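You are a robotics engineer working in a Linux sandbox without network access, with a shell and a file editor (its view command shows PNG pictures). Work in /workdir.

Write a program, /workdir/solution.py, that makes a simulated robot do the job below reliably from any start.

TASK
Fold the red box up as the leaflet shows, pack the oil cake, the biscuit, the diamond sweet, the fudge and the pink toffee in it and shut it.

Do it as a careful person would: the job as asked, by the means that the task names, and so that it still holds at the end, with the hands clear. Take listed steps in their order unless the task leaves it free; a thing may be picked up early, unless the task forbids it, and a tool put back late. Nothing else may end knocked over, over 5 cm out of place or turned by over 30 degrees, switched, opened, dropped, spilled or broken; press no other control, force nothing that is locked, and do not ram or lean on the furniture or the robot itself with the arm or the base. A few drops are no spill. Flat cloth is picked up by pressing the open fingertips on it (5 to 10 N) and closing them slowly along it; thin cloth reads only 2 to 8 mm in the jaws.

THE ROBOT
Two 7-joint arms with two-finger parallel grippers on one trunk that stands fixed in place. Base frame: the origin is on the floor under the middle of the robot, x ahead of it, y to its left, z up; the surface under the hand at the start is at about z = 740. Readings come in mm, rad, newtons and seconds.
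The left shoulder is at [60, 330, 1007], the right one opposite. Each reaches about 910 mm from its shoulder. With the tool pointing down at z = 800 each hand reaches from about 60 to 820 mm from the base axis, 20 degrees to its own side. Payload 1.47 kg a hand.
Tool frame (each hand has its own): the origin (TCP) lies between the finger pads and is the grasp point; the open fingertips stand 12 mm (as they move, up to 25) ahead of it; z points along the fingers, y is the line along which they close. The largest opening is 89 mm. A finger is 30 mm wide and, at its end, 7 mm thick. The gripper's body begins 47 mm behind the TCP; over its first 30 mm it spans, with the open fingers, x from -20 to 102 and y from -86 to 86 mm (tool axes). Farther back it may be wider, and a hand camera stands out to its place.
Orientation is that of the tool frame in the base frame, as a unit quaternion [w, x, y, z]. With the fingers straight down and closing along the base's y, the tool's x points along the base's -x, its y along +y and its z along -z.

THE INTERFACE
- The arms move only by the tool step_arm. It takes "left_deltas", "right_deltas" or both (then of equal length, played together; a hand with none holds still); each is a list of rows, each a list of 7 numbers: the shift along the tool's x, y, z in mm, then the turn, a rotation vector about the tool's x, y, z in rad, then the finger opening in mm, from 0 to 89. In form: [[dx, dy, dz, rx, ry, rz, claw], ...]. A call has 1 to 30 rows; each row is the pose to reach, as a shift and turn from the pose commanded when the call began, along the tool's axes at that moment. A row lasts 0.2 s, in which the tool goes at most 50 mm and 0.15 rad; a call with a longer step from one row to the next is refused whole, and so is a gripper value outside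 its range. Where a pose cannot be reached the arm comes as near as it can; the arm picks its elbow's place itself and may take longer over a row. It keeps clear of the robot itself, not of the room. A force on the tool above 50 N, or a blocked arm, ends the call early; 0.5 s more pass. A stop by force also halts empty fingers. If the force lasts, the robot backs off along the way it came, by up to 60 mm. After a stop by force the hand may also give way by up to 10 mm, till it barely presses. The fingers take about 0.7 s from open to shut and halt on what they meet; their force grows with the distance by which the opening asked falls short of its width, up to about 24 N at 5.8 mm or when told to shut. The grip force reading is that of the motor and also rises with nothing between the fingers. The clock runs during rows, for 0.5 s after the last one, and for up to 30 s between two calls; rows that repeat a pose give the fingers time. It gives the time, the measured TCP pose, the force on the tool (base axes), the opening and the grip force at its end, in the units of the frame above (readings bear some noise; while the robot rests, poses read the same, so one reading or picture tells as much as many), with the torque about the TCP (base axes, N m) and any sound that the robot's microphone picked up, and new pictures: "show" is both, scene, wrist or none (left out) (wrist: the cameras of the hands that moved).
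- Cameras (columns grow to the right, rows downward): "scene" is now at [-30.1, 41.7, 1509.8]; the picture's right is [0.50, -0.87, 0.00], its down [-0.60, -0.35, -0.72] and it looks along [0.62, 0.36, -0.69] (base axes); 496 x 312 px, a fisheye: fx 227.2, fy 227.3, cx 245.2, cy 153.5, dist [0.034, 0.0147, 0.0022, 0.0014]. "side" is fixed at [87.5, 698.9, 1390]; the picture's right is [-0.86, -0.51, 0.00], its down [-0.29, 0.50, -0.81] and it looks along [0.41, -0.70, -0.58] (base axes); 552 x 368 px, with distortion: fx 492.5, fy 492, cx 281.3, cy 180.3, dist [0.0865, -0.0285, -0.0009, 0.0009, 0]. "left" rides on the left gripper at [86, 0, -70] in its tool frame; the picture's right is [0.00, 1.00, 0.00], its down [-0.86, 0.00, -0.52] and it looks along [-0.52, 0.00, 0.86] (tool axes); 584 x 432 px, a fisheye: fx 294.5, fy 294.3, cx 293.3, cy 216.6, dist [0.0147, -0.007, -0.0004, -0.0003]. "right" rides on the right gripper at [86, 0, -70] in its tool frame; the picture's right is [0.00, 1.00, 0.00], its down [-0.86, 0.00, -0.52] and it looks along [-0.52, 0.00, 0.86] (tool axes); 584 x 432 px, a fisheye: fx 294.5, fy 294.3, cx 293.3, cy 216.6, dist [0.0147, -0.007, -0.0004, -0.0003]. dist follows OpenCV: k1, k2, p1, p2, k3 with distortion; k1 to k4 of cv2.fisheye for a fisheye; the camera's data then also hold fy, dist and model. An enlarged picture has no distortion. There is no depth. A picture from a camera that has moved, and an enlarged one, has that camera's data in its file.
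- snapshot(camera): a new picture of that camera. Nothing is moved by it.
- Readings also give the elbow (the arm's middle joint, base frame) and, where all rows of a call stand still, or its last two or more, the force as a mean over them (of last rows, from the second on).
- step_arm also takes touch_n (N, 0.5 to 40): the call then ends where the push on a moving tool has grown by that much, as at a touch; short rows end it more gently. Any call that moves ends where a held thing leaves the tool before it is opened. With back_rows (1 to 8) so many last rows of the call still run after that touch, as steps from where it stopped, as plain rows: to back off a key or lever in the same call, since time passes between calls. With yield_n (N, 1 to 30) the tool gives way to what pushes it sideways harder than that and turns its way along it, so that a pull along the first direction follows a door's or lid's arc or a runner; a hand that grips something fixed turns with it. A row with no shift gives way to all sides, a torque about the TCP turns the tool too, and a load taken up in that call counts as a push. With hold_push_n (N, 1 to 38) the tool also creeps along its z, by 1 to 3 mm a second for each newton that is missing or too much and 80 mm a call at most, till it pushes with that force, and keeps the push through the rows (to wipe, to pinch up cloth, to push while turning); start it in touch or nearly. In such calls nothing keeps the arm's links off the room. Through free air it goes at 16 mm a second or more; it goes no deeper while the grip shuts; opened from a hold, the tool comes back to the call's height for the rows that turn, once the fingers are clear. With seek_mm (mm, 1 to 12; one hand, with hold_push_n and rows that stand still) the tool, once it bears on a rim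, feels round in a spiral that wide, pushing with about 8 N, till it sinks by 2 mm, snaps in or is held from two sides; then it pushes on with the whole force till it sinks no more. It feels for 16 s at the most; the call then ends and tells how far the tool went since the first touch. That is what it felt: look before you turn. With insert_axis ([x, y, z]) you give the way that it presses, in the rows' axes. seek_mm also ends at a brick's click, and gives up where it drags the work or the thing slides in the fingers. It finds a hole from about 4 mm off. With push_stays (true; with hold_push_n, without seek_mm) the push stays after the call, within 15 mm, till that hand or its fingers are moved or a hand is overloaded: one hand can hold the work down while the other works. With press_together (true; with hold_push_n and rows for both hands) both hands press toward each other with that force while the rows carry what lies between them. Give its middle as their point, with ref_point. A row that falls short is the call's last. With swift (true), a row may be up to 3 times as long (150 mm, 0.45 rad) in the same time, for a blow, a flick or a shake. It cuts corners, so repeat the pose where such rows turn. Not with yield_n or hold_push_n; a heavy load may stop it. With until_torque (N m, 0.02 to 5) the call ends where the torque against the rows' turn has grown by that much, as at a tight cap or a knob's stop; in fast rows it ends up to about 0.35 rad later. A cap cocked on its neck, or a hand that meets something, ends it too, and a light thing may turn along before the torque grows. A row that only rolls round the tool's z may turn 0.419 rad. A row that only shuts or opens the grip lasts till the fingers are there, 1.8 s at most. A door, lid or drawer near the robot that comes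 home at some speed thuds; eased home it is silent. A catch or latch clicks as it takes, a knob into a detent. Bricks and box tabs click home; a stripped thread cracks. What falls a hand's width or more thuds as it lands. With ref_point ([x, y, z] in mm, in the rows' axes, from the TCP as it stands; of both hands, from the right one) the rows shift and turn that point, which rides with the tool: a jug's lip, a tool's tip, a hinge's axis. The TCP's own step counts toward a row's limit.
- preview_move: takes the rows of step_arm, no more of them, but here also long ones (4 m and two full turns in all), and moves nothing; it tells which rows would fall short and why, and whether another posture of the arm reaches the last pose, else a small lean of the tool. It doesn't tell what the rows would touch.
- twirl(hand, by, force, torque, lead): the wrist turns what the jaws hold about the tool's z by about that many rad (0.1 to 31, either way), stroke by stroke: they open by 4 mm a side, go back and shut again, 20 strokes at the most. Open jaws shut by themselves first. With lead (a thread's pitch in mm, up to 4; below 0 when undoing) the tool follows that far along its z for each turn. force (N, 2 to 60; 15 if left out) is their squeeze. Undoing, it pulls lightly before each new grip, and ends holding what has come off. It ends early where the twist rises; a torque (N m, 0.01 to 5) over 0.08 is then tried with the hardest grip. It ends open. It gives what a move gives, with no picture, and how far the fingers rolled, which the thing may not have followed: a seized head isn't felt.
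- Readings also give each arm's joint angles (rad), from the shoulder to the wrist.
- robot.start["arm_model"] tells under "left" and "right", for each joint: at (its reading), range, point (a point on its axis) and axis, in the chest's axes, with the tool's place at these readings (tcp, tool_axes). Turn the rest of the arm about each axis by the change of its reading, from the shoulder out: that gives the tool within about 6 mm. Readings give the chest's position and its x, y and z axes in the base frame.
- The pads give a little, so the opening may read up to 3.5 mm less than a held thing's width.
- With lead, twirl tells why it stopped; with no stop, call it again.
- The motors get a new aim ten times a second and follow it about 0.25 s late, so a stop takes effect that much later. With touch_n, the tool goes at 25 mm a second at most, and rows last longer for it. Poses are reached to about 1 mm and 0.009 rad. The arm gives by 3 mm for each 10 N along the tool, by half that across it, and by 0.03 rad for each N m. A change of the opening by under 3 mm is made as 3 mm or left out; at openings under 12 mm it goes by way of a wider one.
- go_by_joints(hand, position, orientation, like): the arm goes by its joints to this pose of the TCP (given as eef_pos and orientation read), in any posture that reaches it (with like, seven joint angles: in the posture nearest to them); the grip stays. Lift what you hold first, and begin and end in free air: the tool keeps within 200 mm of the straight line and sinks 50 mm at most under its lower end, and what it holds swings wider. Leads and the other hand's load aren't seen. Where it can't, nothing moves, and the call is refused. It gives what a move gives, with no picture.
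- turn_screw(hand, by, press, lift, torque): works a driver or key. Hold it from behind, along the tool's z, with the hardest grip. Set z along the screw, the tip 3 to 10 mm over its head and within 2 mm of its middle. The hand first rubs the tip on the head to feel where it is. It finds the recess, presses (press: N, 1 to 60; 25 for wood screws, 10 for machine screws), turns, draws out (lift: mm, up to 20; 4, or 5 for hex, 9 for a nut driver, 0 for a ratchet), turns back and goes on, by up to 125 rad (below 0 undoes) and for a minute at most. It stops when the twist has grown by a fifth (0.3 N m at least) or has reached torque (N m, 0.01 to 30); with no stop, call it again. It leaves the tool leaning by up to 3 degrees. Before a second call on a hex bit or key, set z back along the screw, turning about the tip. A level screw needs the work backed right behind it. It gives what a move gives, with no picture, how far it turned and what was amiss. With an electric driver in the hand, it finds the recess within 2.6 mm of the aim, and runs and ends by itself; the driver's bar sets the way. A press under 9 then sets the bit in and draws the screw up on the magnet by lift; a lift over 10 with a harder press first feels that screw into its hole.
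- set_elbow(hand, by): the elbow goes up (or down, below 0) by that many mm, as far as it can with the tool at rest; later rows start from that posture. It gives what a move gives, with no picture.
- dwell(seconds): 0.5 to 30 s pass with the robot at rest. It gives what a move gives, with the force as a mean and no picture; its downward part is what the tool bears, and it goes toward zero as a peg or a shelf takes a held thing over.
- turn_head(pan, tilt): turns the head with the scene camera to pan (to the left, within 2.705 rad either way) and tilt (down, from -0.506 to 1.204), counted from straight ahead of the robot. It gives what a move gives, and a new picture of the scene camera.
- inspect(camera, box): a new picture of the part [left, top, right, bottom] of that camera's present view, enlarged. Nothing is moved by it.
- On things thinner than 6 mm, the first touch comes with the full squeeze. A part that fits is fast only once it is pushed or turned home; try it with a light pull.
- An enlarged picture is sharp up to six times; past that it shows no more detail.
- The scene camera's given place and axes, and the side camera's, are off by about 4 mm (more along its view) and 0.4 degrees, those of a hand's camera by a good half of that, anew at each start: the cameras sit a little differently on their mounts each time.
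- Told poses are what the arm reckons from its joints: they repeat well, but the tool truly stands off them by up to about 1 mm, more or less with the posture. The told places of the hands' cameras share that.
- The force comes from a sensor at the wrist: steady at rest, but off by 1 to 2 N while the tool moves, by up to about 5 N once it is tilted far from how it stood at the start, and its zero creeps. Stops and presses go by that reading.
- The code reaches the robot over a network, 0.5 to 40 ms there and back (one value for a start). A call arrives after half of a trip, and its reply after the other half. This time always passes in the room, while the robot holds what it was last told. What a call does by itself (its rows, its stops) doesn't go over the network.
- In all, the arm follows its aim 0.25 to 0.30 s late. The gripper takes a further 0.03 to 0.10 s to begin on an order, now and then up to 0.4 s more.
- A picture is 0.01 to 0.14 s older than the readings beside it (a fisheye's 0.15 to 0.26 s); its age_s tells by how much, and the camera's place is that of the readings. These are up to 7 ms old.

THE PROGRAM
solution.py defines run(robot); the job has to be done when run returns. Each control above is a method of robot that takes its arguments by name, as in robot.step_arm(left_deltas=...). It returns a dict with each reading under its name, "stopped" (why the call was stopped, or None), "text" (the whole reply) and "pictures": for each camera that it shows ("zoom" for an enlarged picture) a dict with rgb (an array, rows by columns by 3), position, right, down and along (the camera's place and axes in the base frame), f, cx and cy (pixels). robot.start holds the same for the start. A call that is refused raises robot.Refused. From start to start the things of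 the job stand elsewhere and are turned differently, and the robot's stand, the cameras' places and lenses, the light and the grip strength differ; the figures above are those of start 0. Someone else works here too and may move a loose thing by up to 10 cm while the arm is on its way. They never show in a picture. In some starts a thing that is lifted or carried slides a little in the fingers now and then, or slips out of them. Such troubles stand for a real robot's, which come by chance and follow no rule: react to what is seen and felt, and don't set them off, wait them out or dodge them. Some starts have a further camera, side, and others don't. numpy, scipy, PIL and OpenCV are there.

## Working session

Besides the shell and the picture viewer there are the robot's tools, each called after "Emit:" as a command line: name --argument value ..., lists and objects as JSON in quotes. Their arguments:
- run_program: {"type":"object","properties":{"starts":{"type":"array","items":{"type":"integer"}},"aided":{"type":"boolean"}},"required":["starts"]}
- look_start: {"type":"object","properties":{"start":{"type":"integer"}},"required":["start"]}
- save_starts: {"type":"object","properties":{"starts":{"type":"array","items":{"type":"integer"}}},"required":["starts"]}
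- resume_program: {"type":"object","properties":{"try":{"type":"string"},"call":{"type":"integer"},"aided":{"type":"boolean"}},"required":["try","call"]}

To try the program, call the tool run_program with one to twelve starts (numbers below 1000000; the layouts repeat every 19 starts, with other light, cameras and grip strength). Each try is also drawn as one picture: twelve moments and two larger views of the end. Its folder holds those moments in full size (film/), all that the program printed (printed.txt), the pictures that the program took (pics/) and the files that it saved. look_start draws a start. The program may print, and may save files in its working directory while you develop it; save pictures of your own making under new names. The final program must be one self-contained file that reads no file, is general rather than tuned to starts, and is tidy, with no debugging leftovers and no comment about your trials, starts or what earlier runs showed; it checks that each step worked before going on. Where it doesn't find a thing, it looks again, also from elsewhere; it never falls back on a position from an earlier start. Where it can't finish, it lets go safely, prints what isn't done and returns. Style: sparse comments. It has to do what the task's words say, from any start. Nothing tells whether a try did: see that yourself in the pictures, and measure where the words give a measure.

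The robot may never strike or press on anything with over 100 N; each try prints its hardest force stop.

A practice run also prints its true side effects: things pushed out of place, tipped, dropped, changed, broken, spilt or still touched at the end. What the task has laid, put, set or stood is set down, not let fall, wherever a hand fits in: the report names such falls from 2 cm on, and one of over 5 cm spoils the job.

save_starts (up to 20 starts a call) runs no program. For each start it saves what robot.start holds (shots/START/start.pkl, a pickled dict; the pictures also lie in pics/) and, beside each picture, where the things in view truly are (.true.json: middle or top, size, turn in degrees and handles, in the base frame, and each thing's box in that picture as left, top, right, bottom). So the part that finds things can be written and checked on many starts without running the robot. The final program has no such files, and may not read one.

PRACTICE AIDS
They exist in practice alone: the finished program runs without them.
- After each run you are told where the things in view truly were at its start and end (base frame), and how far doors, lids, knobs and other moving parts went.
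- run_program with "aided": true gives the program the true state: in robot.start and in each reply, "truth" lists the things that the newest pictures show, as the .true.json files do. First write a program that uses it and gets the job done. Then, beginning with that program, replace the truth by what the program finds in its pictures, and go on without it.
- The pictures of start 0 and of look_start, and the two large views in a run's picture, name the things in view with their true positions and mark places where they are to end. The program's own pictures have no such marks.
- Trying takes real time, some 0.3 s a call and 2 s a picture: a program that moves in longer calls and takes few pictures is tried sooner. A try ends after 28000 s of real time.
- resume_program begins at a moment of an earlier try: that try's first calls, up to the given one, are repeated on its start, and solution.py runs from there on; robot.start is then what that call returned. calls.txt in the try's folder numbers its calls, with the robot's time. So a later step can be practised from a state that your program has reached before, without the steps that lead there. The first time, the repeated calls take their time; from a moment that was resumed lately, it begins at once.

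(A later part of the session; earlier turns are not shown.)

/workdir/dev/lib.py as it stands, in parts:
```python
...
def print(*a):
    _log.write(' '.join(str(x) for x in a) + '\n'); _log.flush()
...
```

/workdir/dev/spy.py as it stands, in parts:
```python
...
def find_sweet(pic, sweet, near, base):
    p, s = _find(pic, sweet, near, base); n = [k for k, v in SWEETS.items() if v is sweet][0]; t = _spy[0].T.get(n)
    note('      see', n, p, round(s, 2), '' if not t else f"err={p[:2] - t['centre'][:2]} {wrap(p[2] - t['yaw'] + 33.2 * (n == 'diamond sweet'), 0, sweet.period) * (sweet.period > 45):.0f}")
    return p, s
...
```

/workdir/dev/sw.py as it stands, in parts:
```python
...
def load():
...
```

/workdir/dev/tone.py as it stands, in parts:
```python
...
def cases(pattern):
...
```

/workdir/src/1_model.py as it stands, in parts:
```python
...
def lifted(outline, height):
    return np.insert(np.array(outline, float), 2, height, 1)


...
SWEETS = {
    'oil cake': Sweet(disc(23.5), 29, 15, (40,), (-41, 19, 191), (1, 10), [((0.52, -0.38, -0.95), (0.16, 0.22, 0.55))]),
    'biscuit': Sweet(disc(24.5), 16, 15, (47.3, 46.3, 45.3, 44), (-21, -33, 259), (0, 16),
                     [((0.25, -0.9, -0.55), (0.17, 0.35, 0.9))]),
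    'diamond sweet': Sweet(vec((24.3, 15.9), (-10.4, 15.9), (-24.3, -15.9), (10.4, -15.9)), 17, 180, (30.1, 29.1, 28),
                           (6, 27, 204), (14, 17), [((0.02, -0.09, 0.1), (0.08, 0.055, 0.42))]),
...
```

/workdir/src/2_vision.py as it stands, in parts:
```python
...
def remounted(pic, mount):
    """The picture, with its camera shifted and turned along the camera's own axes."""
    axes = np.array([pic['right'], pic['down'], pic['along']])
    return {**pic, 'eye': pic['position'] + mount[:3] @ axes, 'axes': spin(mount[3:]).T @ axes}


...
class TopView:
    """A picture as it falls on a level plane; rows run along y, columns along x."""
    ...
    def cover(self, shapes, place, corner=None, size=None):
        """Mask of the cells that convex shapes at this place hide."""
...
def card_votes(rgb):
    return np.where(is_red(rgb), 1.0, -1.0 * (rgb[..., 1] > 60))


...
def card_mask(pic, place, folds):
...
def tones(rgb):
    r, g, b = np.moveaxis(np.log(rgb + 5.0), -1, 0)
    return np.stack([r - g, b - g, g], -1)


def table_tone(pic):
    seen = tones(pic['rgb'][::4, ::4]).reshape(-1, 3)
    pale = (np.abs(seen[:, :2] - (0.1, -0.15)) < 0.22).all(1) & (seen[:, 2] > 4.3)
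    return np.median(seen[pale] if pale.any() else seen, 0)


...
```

```bash
cd /workdir; for d in runs/068_*; do echo "## $d $(cat $d/printed.txt | cut -c1-150)"; grep -E "False|STOP|ODD|REFUSED|Error|let_go \(|== shut|real" $d/log.txt | cut -c1-170 | head -12; done
```

```text
## runs/068_start10 
   == shut () -> True [ 451.6 -126.   180.2]   
real 1359
## runs/068_start12 
[60] 110.1 arc<lift_side  |l F=[12.6 -3.6  6. ] w=42.0 gf=7.1 ERR=[-14.5  -2.8  -0.9] ODD left hand out of reach, approached as far as the arm can: row 6 (row 6: the arm 
[61] 110.8 arc<lift_side  |l F=[12.5 -3.6  6.2] w=42.0 gf=7.4 ERR=[-14.3  -2.8  -0.8] ODD left hand out of reach, approached as far as the arm can: row 1 (row 1: the arm 
   == fold_ear (1, 1) -> False [ 443.1 -226.9  186.9]   
   == fold_ear (1, -1) -> False [ 444.2 -228.2  187.2]   
   == pick  -> False [ 449.9 -142.7  180.4]   
   == pack ('oil cake',) -> False [ 449.9 -142.7  180.4]   
   == shut () -> True [ 452.7 -140.1  180.2]   
real 1419
## runs/068_start13 
   == shut () -> True [ 452.4 -129.6  179.8]   
real 1374
## runs/068_start15 
   == pick  -> False [ 449.6 -129.9  180.5]   
   == pack ('biscuit',) -> False [ 449.6 -129.9  180.5]   
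   == shut () -> True [ 453.2 -127.8  180. ]   
real 1420
## runs/068_start18 
   == pack ('fudge',) -> False [ 450.5 -130.9  180.2]   
   == shut () -> True [ 452.  -129.5  180.1]   
real 1309
## runs/068_start2 
[49] 88.9 arc<lift_side  |l F=[11.2 -3.7  4.9] w=42.5 gf=5.9 ERR=[-13.4  -2.3  -2. ] ODD left hand out of reach, approached as far as the arm can: row 6 (row 6: the arm w
[50] 89.6 arc<lift_side  |l F=[11.2 -3.5  5. ] w=42.5 gf=6.1 ERR=[-13.1  -2.3  -1.7] ODD left hand out of reach, approached as far as the arm can: row 1 (row 1: the arm w
   == fold_ear (1, 1) -> False [ 477.5 -240.9  188.2]   
   == shut () -> True [ 451.4 -152.5  180.3]   
real 1293
## runs/068_start5 Gave up: the diamond sweet was not found. Not done: pack the diamond sweet, pack the fudge, pack the pink toffee, shut the box
   == pick  -> False [ 448.3 -131.6  180.4]   
   == pack ('diamond sweet',) -> False [ 448.3 -131.6  180.4]   
   == let_go () -> None [ 448.3 -131.6  180.4]   
real 1040
## runs/068_start9 
[60] 109.4 arc<lift_side  |l F=[11.3 -2.9  4.8] w=42.3 gf=6.1 ERR=[-13.8  -1.5  -0.8] ODD left hand out of reach, approached as far as the arm can: row 6 (row 6: the arm 
[61] 110.2 arc<lift_side  |l F=[11.2 -3.1  5. ] w=42.3 gf=5.7 ERR=[-13.5  -1.5  -0.5] ODD left hand out of reach, approached as far as the arm can: row 1 (row 1: the arm 
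[107] 217.5 fold_ear<g  |r F=[-0.5  1.7 -0.3] w=52.9 gf=2.3 STOP stopped in row 11 (left hand): the force on the tool passed its limit at 50 N (the readings are from afte
   == let_go () -> None [ 458.3 -210.1  186.1]   
[159] 321.8 lift_front<g  |l F=[-0.7 -1.4  2.5] w=39.5 STOP stopped in row 3 (right hand): the force on the tool passed its limit at 50 N (the readings are from after the
   == let_go () -> None [ 500.9 -182.5  185.6]   
[172] 345.5 lift_front<g  |l F=[ 3.5 -1.1 -1.3] w=43.7 gf=10.9 ERR=[-66.9  52.4 -33.1] ODD left hand out of reach, approached as far as the arm can: row 9 (row 9: the arm
[177] 356.5 let_go<g  |l F=[ 0.4 -0.3  0. ] w=48.7 ERR=[ -1.8   1.3 -77.6] ODD left hand out of reach, approached as far as the arm can: row 6 (row 6: the arm is stretche
[178] 357.3 let_go<g  |l F=[-0.4 -0.3  0.1] w=48.7 ERR=[ -2.2   2.4 -72.1] ODD left hand out of reach, approached as far as the arm can: row 1 (row 1: the arm is stretche
[179] 358.2 let_go<g  |l F=[-0.2 -0.3  0.2] w=48.7 ERR=[ -3.2   1.7 -69.2] ODD left hand out of reach, approached as far as the arm can: row 1 (row 1: the arm is stretche
[180] 359.1 let_go<g  |l F=[ 0.1 -0.2  0.2] w=48.7 ERR=[ -3.5   3.4 -61.7] ODD left hand out of reach, approached as far as the arm can: row 1 (row 1: the arm is stretche
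[181] 359.9 let_go<g  |l F=[ 0.1 -0.1  0.3] w=48.7 ERR=[ -4.8   4.5 -55.5] ODD left hand out of reach, approached as far as the arm can: row 1 (row 1: the arm is stretche
```

```bash
cd /workdir; sed -n '/== calibrate (.left/,/== lift_front/p' runs/068_start2/log.txt | grep -vE "picture|holding|park" | cut -c1-250 | head -70
```

```text
   == calibrate ('left',) -> True [ 473.9 -231.9  187.7] err=[-0.1 -1.1  0.7]  [1.0]
   == look  -> None [ 475.5 -232.3  187.3] err=[-1.6 -0.5  0.3]  [1.0]
[38] 72.3 fold_side<g  |l F=[-0.1  0.1  0.3] w=40.3 |r F=[-0.3  0.1  0.1] w=0.0
[44] 80.8 touch<bite  |l F=[0.  0.3 0.3] w=40.3
[45] 82.6 bite<g  |l F=[ 4.6 -0.4  4. ] w=41.0 gf=2.7
[46] 83.7 bite<g  |l F=[ 8.9 -2.3  4.1] w=42.1 gf=5.3
[47] 84.8 bite<g  |l F=[11.4 -3.   4.5] w=42.5 gf=6.2
   == bite ('left', 0, 131.5, 12.5) -> [119.5  -0.7] [ 475.5 -232.3  187.3]   
[48] 87.2 arc<lift_side  |l F=[11.9 -1.7  0.3] w=42.5 gf=5.7 RS=23
[49] 88.9 arc<lift_side  |l F=[11.2 -3.7  4.9] w=42.5 gf=5.9 ERR=[-13.4  -2.3  -2. ] ODD left hand out of reach, approached as far as the arm can: row 6 (row 6: the arm would meet the other arm; short by 4.0 mm and 0.0 rad) RS=43
[50] 89.6 arc<lift_side  |l F=[11.2 -3.5  5. ] w=42.5 gf=6.1 ERR=[-13.1  -2.3  -1.7] ODD left hand out of reach, approached as far as the arm can: row 1 (row 1: the arm would meet the other arm; short by 14.0 mm and 0.017 rad)
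[51] 90.9 lift_side<fold_side  |l F=[-0.   0.7  0.3] w=40.3 ERR=[ 9.4  1.8 -1.3] ERRrot=[  2. -17.   8.] RS=20
[52] 96.9 fold_side<g  |l F=[11.6 -5.8 13.6] w=0.0 RS=155 RFE=-58 RBE=-58
[53] 102.6 fold_side<g  |l F=[ 7.9 -1.1  7.4] w=0.0 RS=158 RFE=-68 RBE=-68
[54] 108.4 fold_side<g  |l F=[0.8 0.8 0.5] w=0.0 ERR=[ 7.9  1.3 -0.5] ERRrot=[ -2. -22.   5.] RS=94 RFE=-38 RBE=-38
[55] 109.7 fold_side<g  |l F=[0.  0.3 0.1] w=40.0 ERR=[ 8.   1.6 -1.4] ERRrot=[ -0. -20.  11.]
   == look  -> None [ 476.2 -232.5  188. ] err=[-2.3 -0.1 -0. ] {'side(1,)': 93} [0.84]
   == fold_side (1,) -> True [ 476.2 -232.5  188. ]   
[59] 117.6 swing<turn_left go_by_joints |l F=[-0.   0.6  0. ] w=88.9 q=[ 51  18  -7  99   2  63 142]
[60] 120.2 fold_side<g  |l F=[0.  0.8 0.5] w=0.0 |r F=[ 0.   0.1 -0.3] w=40.0
[66] 128.9 touch<bite  |r F=[-0.2  0.1 -0.4] w=40.0
[67] 130.6 bite<g  |r F=[-5.1 -0.4  0.2] w=40.7 gf=3.1
[68] 131.8 bite<g  |r F=[-11.4  -0.2  -0.6] w=42.1 gf=6.2
[69] 132.9 bite<g  |r F=[-11.9   0.2  -0.4] w=42.1 gf=5.1 LS=3
   == bite ('right', 180, 131.5, 12.5) -> [121.1   0.1] [ 476.2 -232.5  188. ]   
[70] 135.2 arc<lift_side  |r F=[-8.9  0.8 -0.2] w=41.8 gf=4.3 LS=32
[71] 137.2 arc<lift_side  |r F=[-7.8  1.   1.8] w=41.8 gf=4.0 LS=46
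[72] 138.3 lift_side<fold_side  |r F=[-0.2  0.  -0.2] w=40.0 LS=18
[73] 144.2 fold_side<g  |r F=[-3.6  1.  14.7] w=0.0 LS=147 LBE=-28 LFE=-28
[74] 149.9 fold_side<g  |r F=[-2.9  1.  13.3] w=0.0
[75] 156.5 fold_side<g  |r F=[-0.2  0.  -0.5] w=0.0 LS=88 LFE=-14 LBE=-14
[76] 157.2 fold_side<g  |r F=[-0.3  0.1 -0.6] w=40.0
   == look  -> None [ 475.8 -235.9  188. ] err=[-1.9 -0.8  0. ] {'side(-1,)': 88} [0.74]
   == fold_side (-1,) -> True [ 475.8 -235.9  188. ]   
[80] 164.1 fold_ear<g  |l F=[0.1 1.  0.1] w=59.8 |r F=[-0.2  0.1 -0.4] w=24.5
[85] 174.5 fold_ear<g  |r F=[-0.1  0.  -0.1] w=26.3 LBE=152
[86] 178.8 fold_ear<g  |r F=[-0.4 -0.  -0.6] w=56.5 LBE=85
   == look  -> None [ 476.5 -238.4  188.1] err=[-1.6 -0.4  0.1] {'side(1,)': 93, 'side(-1,)': 85, 'ear(-1,1)': 82} [0.78]
   == fold_ear (-1, 1) -> True [ 476.5 -238.4  188.1]   
[91] 186.7 fold_ear<g  |l F=[0.  1.  0.5] w=59.8 |r F=[-0.4  0.1 -0.4] w=23.8
[96] 196.9 fold_ear<g  |r F=[-0.2  0.5  0.5] w=33.5 gf=9.0 left-tool RBE=-7 RS=101
[97] 201.4 fold_ear<g  |r F=[-0.4  0.1 -0.5] w=55.4 <red box [477.0, -245.0, 741.0] -172.0 0> RS=94
   == look  -> None [ 477.5 -240.9  188.2] err=[-1.6 -0.9  0.2] {'side(1,)': 93, 'ear(1,1)': 0, 'side(-1,)': 85} [0.8]
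   == fold_ear (1, 1) -> False [ 477.5 -240.9  188.2]   
[102] 208.7 fold_ear<g  |l F=[0.2 0.9 0.3] w=59.8 |r F=[-0.4  0.1 -0.6] w=24.5
[107] 218.2 fold_ear<g  |r F=[-0.7  0.1 -0.4] w=26.3 RBE=154 RS=88
[108] 221.7 fold_ear<g  |r F=[-0.1  0.2 -0.8] w=56.2 RBE=84
   == look  -> None [ 478.5 -243.3  188.3] err=[-1.6 -0.5  0.3] {'side(1,)': 87, 'ear(1,1)': 82, 'side(-1,)': 85} [0.85]
   == fold_ear (1, 1) -> True [ 478.5 -243.3  188.3]   
[113] 230.4 swing<turn_left go_by_joints |l F=[-0.3  0.2  0.1] w=88.9 q=[ 44  19   2  96  -1  64 -35]
[114] 232.3 fold_ear<g  |l F=[-0.2  0.7  0.6] w=24.8 |r F=[-0.5  0.3 -0.9] w=60.1
[119] 242.6 fold_ear<g  |l F=[0.7 0.4 0.7] w=25.6 LFE=150
[120] 246.1 fold_ear<g  |l F=[-0.1  0.6 -0.1] w=56.2 LFE=84
   == look  -> None [ 478.8 -243.   188.4] err=[-1.9 -0.7 -0.6] {'side(1,)': 87, 'side(-1,)': 85, 'ear(-1,-1)': 82} [0.9]
   == fold_ear (-1, -1) -> True [ 478.8 -243.   188.4]   
[125] 253.5 fold_ear<g  |l F=[-0.   0.6  0.5] w=23.8 |r F=[-0.4  0.1 -0.8] w=60.1
[130] 263.0 fold_ear<g  |l F=[-0.1  0.4  0.1] w=26.3 RFE=-14 RS=92
[131] 267.3 fold_ear<g  |l F=[-0.2  0.5  0.3] w=56.2
   == look  -> None [ 478.9 -243.5  188.6] err=[-2.  -0.2 -0.4] {'side(1,)': 92, 'ear(1,-1)': 82, 'side(-1,)': 85} [0.95]
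   == fold_ear (1, -1) -> True [ 478.9 -243.5  188.6]   
[136] 275.0 swing<turn_left go_by_joints |l F=[-0.4  0.3 -0.3] w=88.9 q=[48 19 -2 96  1 64 54]
[137] 277.3 lift_front<g  |l F=[-0.4  0.4  0.1] w=39.6 |r F=[-0.3  0.2 -0.8] w=50.0
[143] 285.8 touch<bite  |l F=[-0.3  0.2  0.1] w=39.6
[144] 287.6 bite<g  |l F=[-0.1 -5.8  5.2] w=40.7 gf=3.4
[145] 288.7 bite<g  |l F=[ 0.3 -9.1  5.7] w=41.8 gf=5.3
   == bite ('left', -90, 186, 10) -> [178.7  -0.8] [ 478.9 -243.5  188.6]   
[146] 292.6 lift_front<g  |l F=[ 1.8 -9.2  2.7] w=41.0 gf=3.9 IW=6 WT=6 FW=4
[147] 296.1 lift_front<g  |l F=[-0.2 -1.9  1.8] w=40.0 gf=1.1 IW=9 WT=14 FW=52
[148] 297.9 lift_front<g  |l F=[-0.   0.6  0.2] w=39.6 IW=2 WT=5 FW=22
   == look  -> None [ 479.4 -244.2  188.4] err=[-1.5 -0.6  0.4] {'front': 22} [0.91]
```

```bash
cd /workdir; sed -n '/== pack (.biscuit/,$p' runs/068_start5/log.txt | grep -E "see|==|<diam" | cut -c1-160 | head -30; du -sh runs/068_start9
```

```text
   == pack ('biscuit',) -> True [ 448.3 -131.6  180.4]   
      see diamond sweet [582. 186.  63.] 0.39 err=[-2. -0.] -2
      see fudge [623.2 254.8 177. ] 0.45 err=[-0.8 -3.2] 3
      see pink toffee [663.2 186.   87. ] 0.7 err=[-2.8 -1. ] 4
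   == spot ('diamond sweet',) -> None [ 448.3 -131.6  180.4]   
[248] 532.0 touch<pick  |l F=[ 0.2 -1.   1.2] w=47.7 <diamond sweet [552.0, 258.0, 756.0] -82.0 0>
   == pick  -> False [ 448.3 -131.6  180.4]   
   == pack ('diamond sweet',) -> False [ 448.3 -131.6  180.4]   
      see diamond sweet [551.2 260.   63. ] 0.09 err=[-0.8  2. ] -2
      see diamond sweet [552.8 245.2  27. ] 0.11 err=[  0.8 -12.8] -38
      see diamond sweet [552.4 258.   63. ] 0.24 err=[ 0.4 -0. ] -2
      see diamond sweet [ 551.5 -134.8  114. ] 0.26 err=[  -0.5 -392.8] 49
      see diamond sweet [550.1 -66.8  24. ] 0.11 err=[  -1.9 -324.8] -41
      see diamond sweet [525.  156.4 174. ] 0.09 err=[ -27.  -101.6] -71
      see diamond sweet [554.8 268.    0. ] 0.1 err=[ 2.8 10. ] -65
   == let_go () -> None [ 448.3 -131.6  180.4]   
20M	runs/068_start9
```

```bash
cd /workdir; cat > dev/dbg.py <<'E'
import sys; sys.path.insert(0,'dev')
from tone import *
ims=[]
for run,k,n,pic,place,inbox,d in cases('runs/068_start5/data.pkl'):
    if n!='diamond sweet': continue
    s=SWEETS[n]; base=8
    view = TopView(pic, place, 40, 1, base+s.height)
    p2={**pic,'rgb':pic['rgb'][:240]}
    raw = tones(cv2.GaussianBlur(view.rgb,(0,0),.7))
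    m = view.cover([lifted(s.outline*.8, base+s.height)], place) > 0
    print(k, 'table', table_tone(p2), 'diamond', np.median(raw[m],0)-table_tone(p2), 'rgb', np.median(view.rgb[m],0), round(find_sweet(pic,s,place,8)[1],2))
    if k>248 and len(ims)<2: ims.append(pic['rgb'][:300,:,::-1])
D=[d for d in pickle.load(open('runs/068_start2/data.pkl','rb')) if 131<d['n']<136]
d=D[0]; pic=remounted(d['pic'],d['mounts']['right']); v=card_votes(pic['rgb'])
for a in (82,-20,0,20,40): print(a,(card_mask(pic,d['place'],{**d['folds'],('ear',1,-1):a})*v).sum())
im=pic['rgb'][:300,:,::-1].copy()
c,_=cv2.findContours(np.uint8(card_mask(pic,d['place'],{**d['folds'],('ear',1,-1):-14})),0,1); cv2.drawContours(im,c,-1,(0,255,0),1)
cv2.imwrite('v/a.png',np.hstack([ims[0][:,60:500],ims[1][:,60:500],cv2.resize(im[20:170,170:420],None,fx=2,fy=2)]))
E
python3 dev/dbg.py
```

```text
199 table [ 0.13 -0.16  5.25] diamond [-0.08 -0.02  0.21] rgb [244.03 231.88 192.  ] 0.4
201 table [ 0.13 -0.16  5.29] diamond [-0.09 -0.02  0.23] rgb [254.34 244.52 202.66] 0.38
203 table [ 0.1  -0.16  5.39] diamond [ 0.05 -0.07 -0.09] rgb [228.64 194.78 153.73] 0.69
205 table [ 0.1  -0.15  5.34] diamond [-0.05 -0.04  0.1 ] rgb [240.84 227.33 186.55] 0.55
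222 table [ 0.11 -0.16  5.35] diamond [ 0.05 -0.07 -0.1 ] rgb [219.48 186.94 147.25] 0.69
224 table [ 0.13 -0.16  5.26] diamond [ 0.03 -0.06 -0.04] rgb [211.52 179.79 143.36] 0.65
226 table [ 0.13 -0.17  5.15] diamond [ 0.03 -0.07  0.04] rgb [204.97 173.48 136.38] 0.74
228 table [ 0.13 -0.16  5.19] diamond [-0.09 -0.04  0.33] rgb [254.78 243.02 197.1 ] 0.53
245 table [ 0.11 -0.16  5.31] diamond [ 0.01 -0.07  0.01] rgb [227.42 201.   159.5 ] 0.4
256 table [ 0.11 -0.15  5.36] diamond [-0.06 -0.02  0.09] rgb [236.69 226.56 188.71] 0.09
258 table [ 0.13 -0.16  5.23] diamond [-0.08 -0.02  0.28] rgb [252.93 241.56 200.55] 0.11
260 table [ 0.13 -0.17  5.12] diamond [-0.09 -0.01  0.35] rgb [241.91 232.89 194.51] 0.24
268 table [ 0.1  -0.16  5.35] diamond [-0.05 -0.03  0.08] rgb [236.   222.81 183.5 ] 0.1
82 60413.0
-20 60457.0
0 60335.0
20 60282.0
40 60327.0
```

View /workdir/v/a.png

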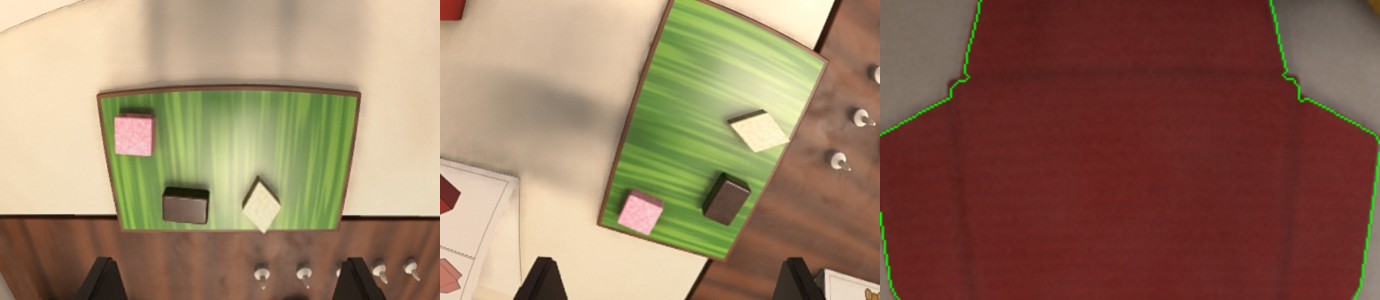

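```bash
cd /workdir; wc src/*.py; cat src/1_model.py; cat src/5_arms.py
```

```text
  178   876  6273 src/1_model.py
  193  1227  9235 src/2_vision.py
   89   595  4967 src/3_plan.py
  217  1617 10391 src/4_poses.py
  103   567  5158 src/5_arms.py
  516  2818 25754 src/6_job.py
   14    71   668 src/7_run.py
 1310  7771 62446 total
"""Folds the red mailer box, packs the five sweets in it and shuts it.

Box frame: origin on the table under the middle of the box's floor, +y toward the lid, z up.
A place is (x, y, yaw) on the table, a pose is (position, rotation, finger opening).
Lengths are in mm, angles in degrees.
"""
import re
from collections import namedtuple
from contextlib import contextmanager, suppress

import cv2
import numpy as np
from scipy.ndimage import distance_transform_edt, map_coordinates
from scipy.optimize import least_squares
from scipy.spatial.transform import Rotation

TABLE = 740.0
DOWN = np.diag([-1.0, 1.0, -1.0])
FACING = np.diag([1.0, -1.0, -1.0])
ACROSS = np.array([[0, 1, 0], [1, 0, 0], [0, 0, -1.0]])
SHOULDERS = {'left': np.array([60, 330, 1007.0]), 'right': np.array([60, -330, 1007.0])}
WRIST = 247


class Unfinished(Exception):
    pass


class Stopped(Unfinished):
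    pass


def vec(*values):
    return np.array(values, float)


def spin(rotvec):
    return Rotation.from_rotvec(np.radians(rotvec)).as_matrix()


def rx(a):
    return spin([a, 0, 0])


def ry(a):
    return spin([0, a, 0])


def rz(a):
    return spin([0, 0, a])


def cos_sin(a):
    return np.cos(np.radians(a)), np.sin(np.radians(a))


def bearing(v):
    return np.degrees(np.arctan2(v[1], v[0]))


def wrap(a, middle=0.0, period=360):
    return (a - middle + period / 2) % period - period / 2 + middle


def placed(points, place):
    return points @ rz(place[2]).T + vec(place[0], place[1], TABLE)


def unplaced(points, place):
    return (points - vec(place[0], place[1], TABLE)) @ rz(place[2])


def spread(points, places):
    """The points as they lie at each of the places."""
    c, s = (v[:, None] for v in cos_sin(places[:, 2]))
    x, y = np.transpose(points)[:2]
    return np.stack([places[:, :1] + c * x - s * y, places[:, 1:2] + s * x + c * y], -1)


# ---------------------------------------------------------------- the card

def mirrored(half):
    return half + [(-x, y) for x, y in half[::-1]]


def card_panels():
    """Per panel: its parent, a point on its crease, the axis of its fold, its outline in the flat blank."""
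    panels = {
        'floor': (None, (0, -83), (1, 0), mirrored([(81.5, -81.5), (81.5, 81.5)])),
        'back': ('floor', (0, 81.5), (1, 0), mirrored([(81.5, 81.5), (81.5, 131.5)])),
        'lid': ('back', (0, 131.5), (1, 0), mirrored([(77, 131.5), (77, 285)])),
        'tuck': ('lid', (0, 285), (1, 0), mirrored([(71.5, 285), (60.5, 326.5)])),
        'front': ('floor', (0, -81.5), (-1, 0), mirrored([(81.5, -131.2), (81.5, -81.5)])),
        'top': ('front', (0, -131.2), (-1, 0), mirrored([(78, -138), (78, -131.2)])),
        'inner': ('top', (0, -138), (-1, 0),
                  mirrored([(29, -185), (31, -187.5), (59, -187.5), (61, -185), (75, -185), (78, -138)])),
    }
    side = [(81.5, -78.5), (131, -78.5), (131, 78.5), (81.5, 78.5)]
    wing = [(77, 137.5), (93, 145.5), (106.5, 161.5), (118.5, 184), (118.5, 262), (77, 278)]
    ear = [(85.5, 78), (129.2, 78), (129.2, 115), (120, 136.4), (85.5, 136.4)]
    for s in (1, -1):
        panels['side', s] = ('floor', (81.5 * s, 0), (0, -s), [(s * x, y) for x, y in side][::s])
        panels['wing', s] = ('lid', (77 * s, 0), (0, -s), [(s * x, y) for x, y in wing][::s])
        for e in (1, -1):
            panels['ear', s, e] = (('side', s), (0, 78 * e), (e, 0), [(s * x, e * y) for x, y in ear][::s * e])
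    return panels


PANELS = card_panels()


def frame(name, folds):
    """Rotation and shift that take a panel from the flat blank to where the folds put it."""
    if name is None:
        return np.eye(3), np.zeros(3)
    parent, point, axis, _ = PANELS[name]
    rot, shift = frame(parent, folds)
    if not folds.get(name):
        return rot, shift
    point, turn = vec(*point, 1.5), spin(vec(*axis, 0) * folds[name])
    return rot @ turn, rot @ (point - turn @ point) + shift


def folded(name, points, folds):
    rot, shift = frame(name, folds)
    return points @ rot.T + shift


def lifted(outline, height):
    return np.insert(np.array(outline, float), 2, height, 1)


def card_shapes(folds):
    return [folded(name, lifted(panel[3], 3), folds) for name, panel in PANELS.items()]


def rim(outline, gap):
    """Points along an anticlockwise outline, with their outward normals."""
    points, normals = [], []
    for a, b in zip(np.array(outline, float), np.roll(outline, -1, 0)):
        length = np.linalg.norm(b - a)
        n = max(1, round(length / gap))
        points += [a + (b - a) * (i + 0.5) / n for i in range(n)]
        normals += [vec(b[1] - a[1], a[0] - b[0]) / length] * n
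    return np.array(points), np.array(normals)


RIMS = {name: rim(panel[3], 7) for name, panel in PANELS.items()}


# ---------------------------------------------------------------- the sweets

def oblong(half_x, low, high):
    return np.array(mirrored([(half_x, low), (half_x, high)]), float)


def disc(radius):
    return radius * np.transpose(cos_sin(np.arange(0, 360, 22.5)))


# The jaws close along an outline's y. band: the heights between which a sweet shows its colour.
# A shade is a tone, counted from that of the table, with its tolerance; the glossy fudge has a second one for glare.
Sweet = namedtuple('Sweet', 'outline height period grips slot band shades')
SWEETS = {
    'oil cake': Sweet(disc(23.5), 29, 15, (40,), (-41, 19, 191), (1, 10), [((0.52, -0.38, -0.95), (0.16, 0.22, 0.55))]),
    'biscuit': Sweet(disc(24.5), 16, 15, (47.3, 46.3, 45.3, 44), (-21, -33, 259), (0, 16),
                     [((0.25, -0.9, -0.55), (0.17, 0.35, 0.9))]),
    'diamond sweet': Sweet(vec((24.3, 15.9), (-10.4, 15.9), (-24.3, -15.9), (10.4, -15.9)), 17, 180, (30.1, 29.1, 28),
                           (6, 27, 204), (14, 17), [((0.02, -0.09, 0.1), (0.08, 0.055, 0.42))]),
    'fudge': Sweet(oblong(22, -15, 15), 20, 180, (28.3, 27.3, 26), (38, -29, 178), (6, 20),
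                   [((0.17, -0.03, -1.25), (0.13, 0.17, 0.55)), ((0.04, 0.04, -0.25), (0.07, 0.06, 0.5))]),
    'pink toffee': Sweet(oblong(17, -17, 17), 18, 90, (32.3, 31.3, 30), (47, 29, 180), (2, 18),
                         [((0.27, 0.2, -0.1), (0.16, 0.08, 0.45))]),
}
BOARD, BOARD_TOP = oblong(75, -120, 120), 8
INSIDE, WALLS = oblong(71, -64, 68), oblong(79, -73, 77)


# ---------------------------------------------------------------- the robot

class Arms:
    """Plays paths of poses in the base frame, and keeps track of what each hand was last told."""

    def __init__(self, robot):
        self.robot, self.reply = robot, robot.start
        self.aim = {hand: (*self.pose(hand), 89) for hand in SHOULDERS}
        self.mounts = {camera: np.zeros(6) for camera in ('scene', 'left', 'right')}

    def pose(self, hand):
        w, x, y, z = self.reply[hand + '_orientation']
        return vec(*self.reply[hand + '_eef_pos']), Rotation.from_quat([x, y, z, w]).as_matrix()

    def sync(self, hand):
        self.aim[hand] = (self.pose(hand)[0], *self.aim[hand][1:])

    def fingertip(self, hand, x=0):
        position, rot = self.pose(hand)
        return position + rot @ vec(x, 0, reach(self.aim[hand][2]))

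    def force(self, hand):
        return vec(*self.reply.get(hand + '_mean force', self.reply[hand + '_force']))

    def width(self, hand):
        return self.reply[hand + '_gripper_width']

    def is_twisted(self, hand):
        joints = np.degrees(self.reply[hand + '_joint angles'])
        return max(abs(joints[0]), abs(joints[2])) > 140 or abs(joints[4]) > 80

    def picture(self, camera):
        return remounted(self.robot.snapshot(camera=camera)['pictures'][camera], self.mounts[camera])

    def rows(self, paths, stride):
        rows, last = [], self.aim
        for i in range(max(map(len, paths.values()))):
            goal = {hand: path[min(i, len(path) - 1)] for hand, path in paths.items()}
            count = 1 + int(max(max(np.linalg.norm(pose[0] - last[hand][0]) / stride,
                                    Rotation.from_matrix(last[hand][1].T @ pose[1]).magnitude() / 0.14)
                                for hand, pose in goal.items()))
            rows += [{hand: between(last[hand], goal[hand], (k + 1) / count) for hand in goal} for k in range(count)]
            last = goal
        return rows

    def delta(self, hand, pose):
        position, rot, _ = self.aim[hand]
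        return np.r_[rot.T @ (pose[0] - position), Rotation.from_matrix(rot.T @ pose[1]).as_rotvec(), pose[2]].tolist()

    def play(self, paths, stride=45, **options):
        """Runs through the paths; tells whether a touch that was asked for ended them."""
        rows = self.rows(paths, stride)
        while rows:
            size = -(-len(rows) // -(-len(rows) // 30))
            deltas = {hand + '_deltas': [self.delta(hand, row[hand]) for row in rows[:size]] for hand in paths}
            self.reply = self.robot.step_arm(**deltas, **options)
            stop = self.reply['stopped'] or ''
            short = re.search(r'out of reach.*?row (\d+).*?short by ([\d.]+) mm', self.reply['text'])
            if not stop and not short:
                self.aim.update(rows[size - 1])
                rows = rows[size:]
                continue
            number = re.search(r'in row (\d+)', stop) or short
            rows = rows[int(number.group(1)) - 1 if number else size - 1:]
            for hand in paths:
                self.aim[hand] = (*self.pose(hand), rows[0][hand][2])
            if 'as much as was asked' in stop:
                return True
            if stop and 'left the tool' not in stop or short and float(short.group(2)) > 20:
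                raise Stopped(f"a move was stopped ({stop or 'out of reach'})")
            rows = self.rows({hand: [row[hand] for row in rows[bool(short):]] for hand in paths}, stride)
        return False

    def touch(self, hand, pose, force, stride=3):
        """Feels its way toward the pose; tells whether it met something."""
        start = self.aim[hand]
        if not self.play({hand: [pose]}, stride, touch_n=force):
            return False
        way = pose[0] - start[0]
        self.aim[hand] = between(start, pose, (self.pose(hand)[0] - start[0]) @ way / (way @ way))
        return True

    def fly(self, pose):
        """Moves the left hand, rolling it the way round that its wrist allows."""
        start = self.aim['left']
        azimuth = np.mean([wrap(bearing(rot[:, 0]), 345) for rot in (start[1], pose[1])])
        middle = np.r_[(start[0] + pose[0])[:2] / 2, max(start[0][2], pose[0][2])]
        self.play({'left': [(middle, rz(azimuth) @ FACING, pose[2]), pose, pose, pose]})

    def swing(self, hand, pose):
        """Goes through free air by the joints, to a posture with the elbow up and the roll untangled."""
        position, rot, _ = pose
        sign = 1 if hand == 'right' else -1
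        heading = bearing(position - WRIST * rot[:, 2] - SHOULDERS[hand])
        like = np.radians([sign * heading, 20, 0, 110, 0, 75, sign * wrap(heading - bearing(rot[:, 0]))])
        x, y, z, w = Rotation.from_matrix(rot).as_quat().tolist()
        self.reply = self.robot.go_by_joints(hand=hand, position=position.tolist(), orientation=[w, x, y, z], like=like.tolist())
        if self.reply['stopped']:
            self.aim[hand] = (*self.pose(hand), self.aim[hand][2])
            raise Stopped(f"a move was stopped ({self.reply['stopped']})")
        self.aim[hand] = (position, rot, self.aim[hand][2])
```

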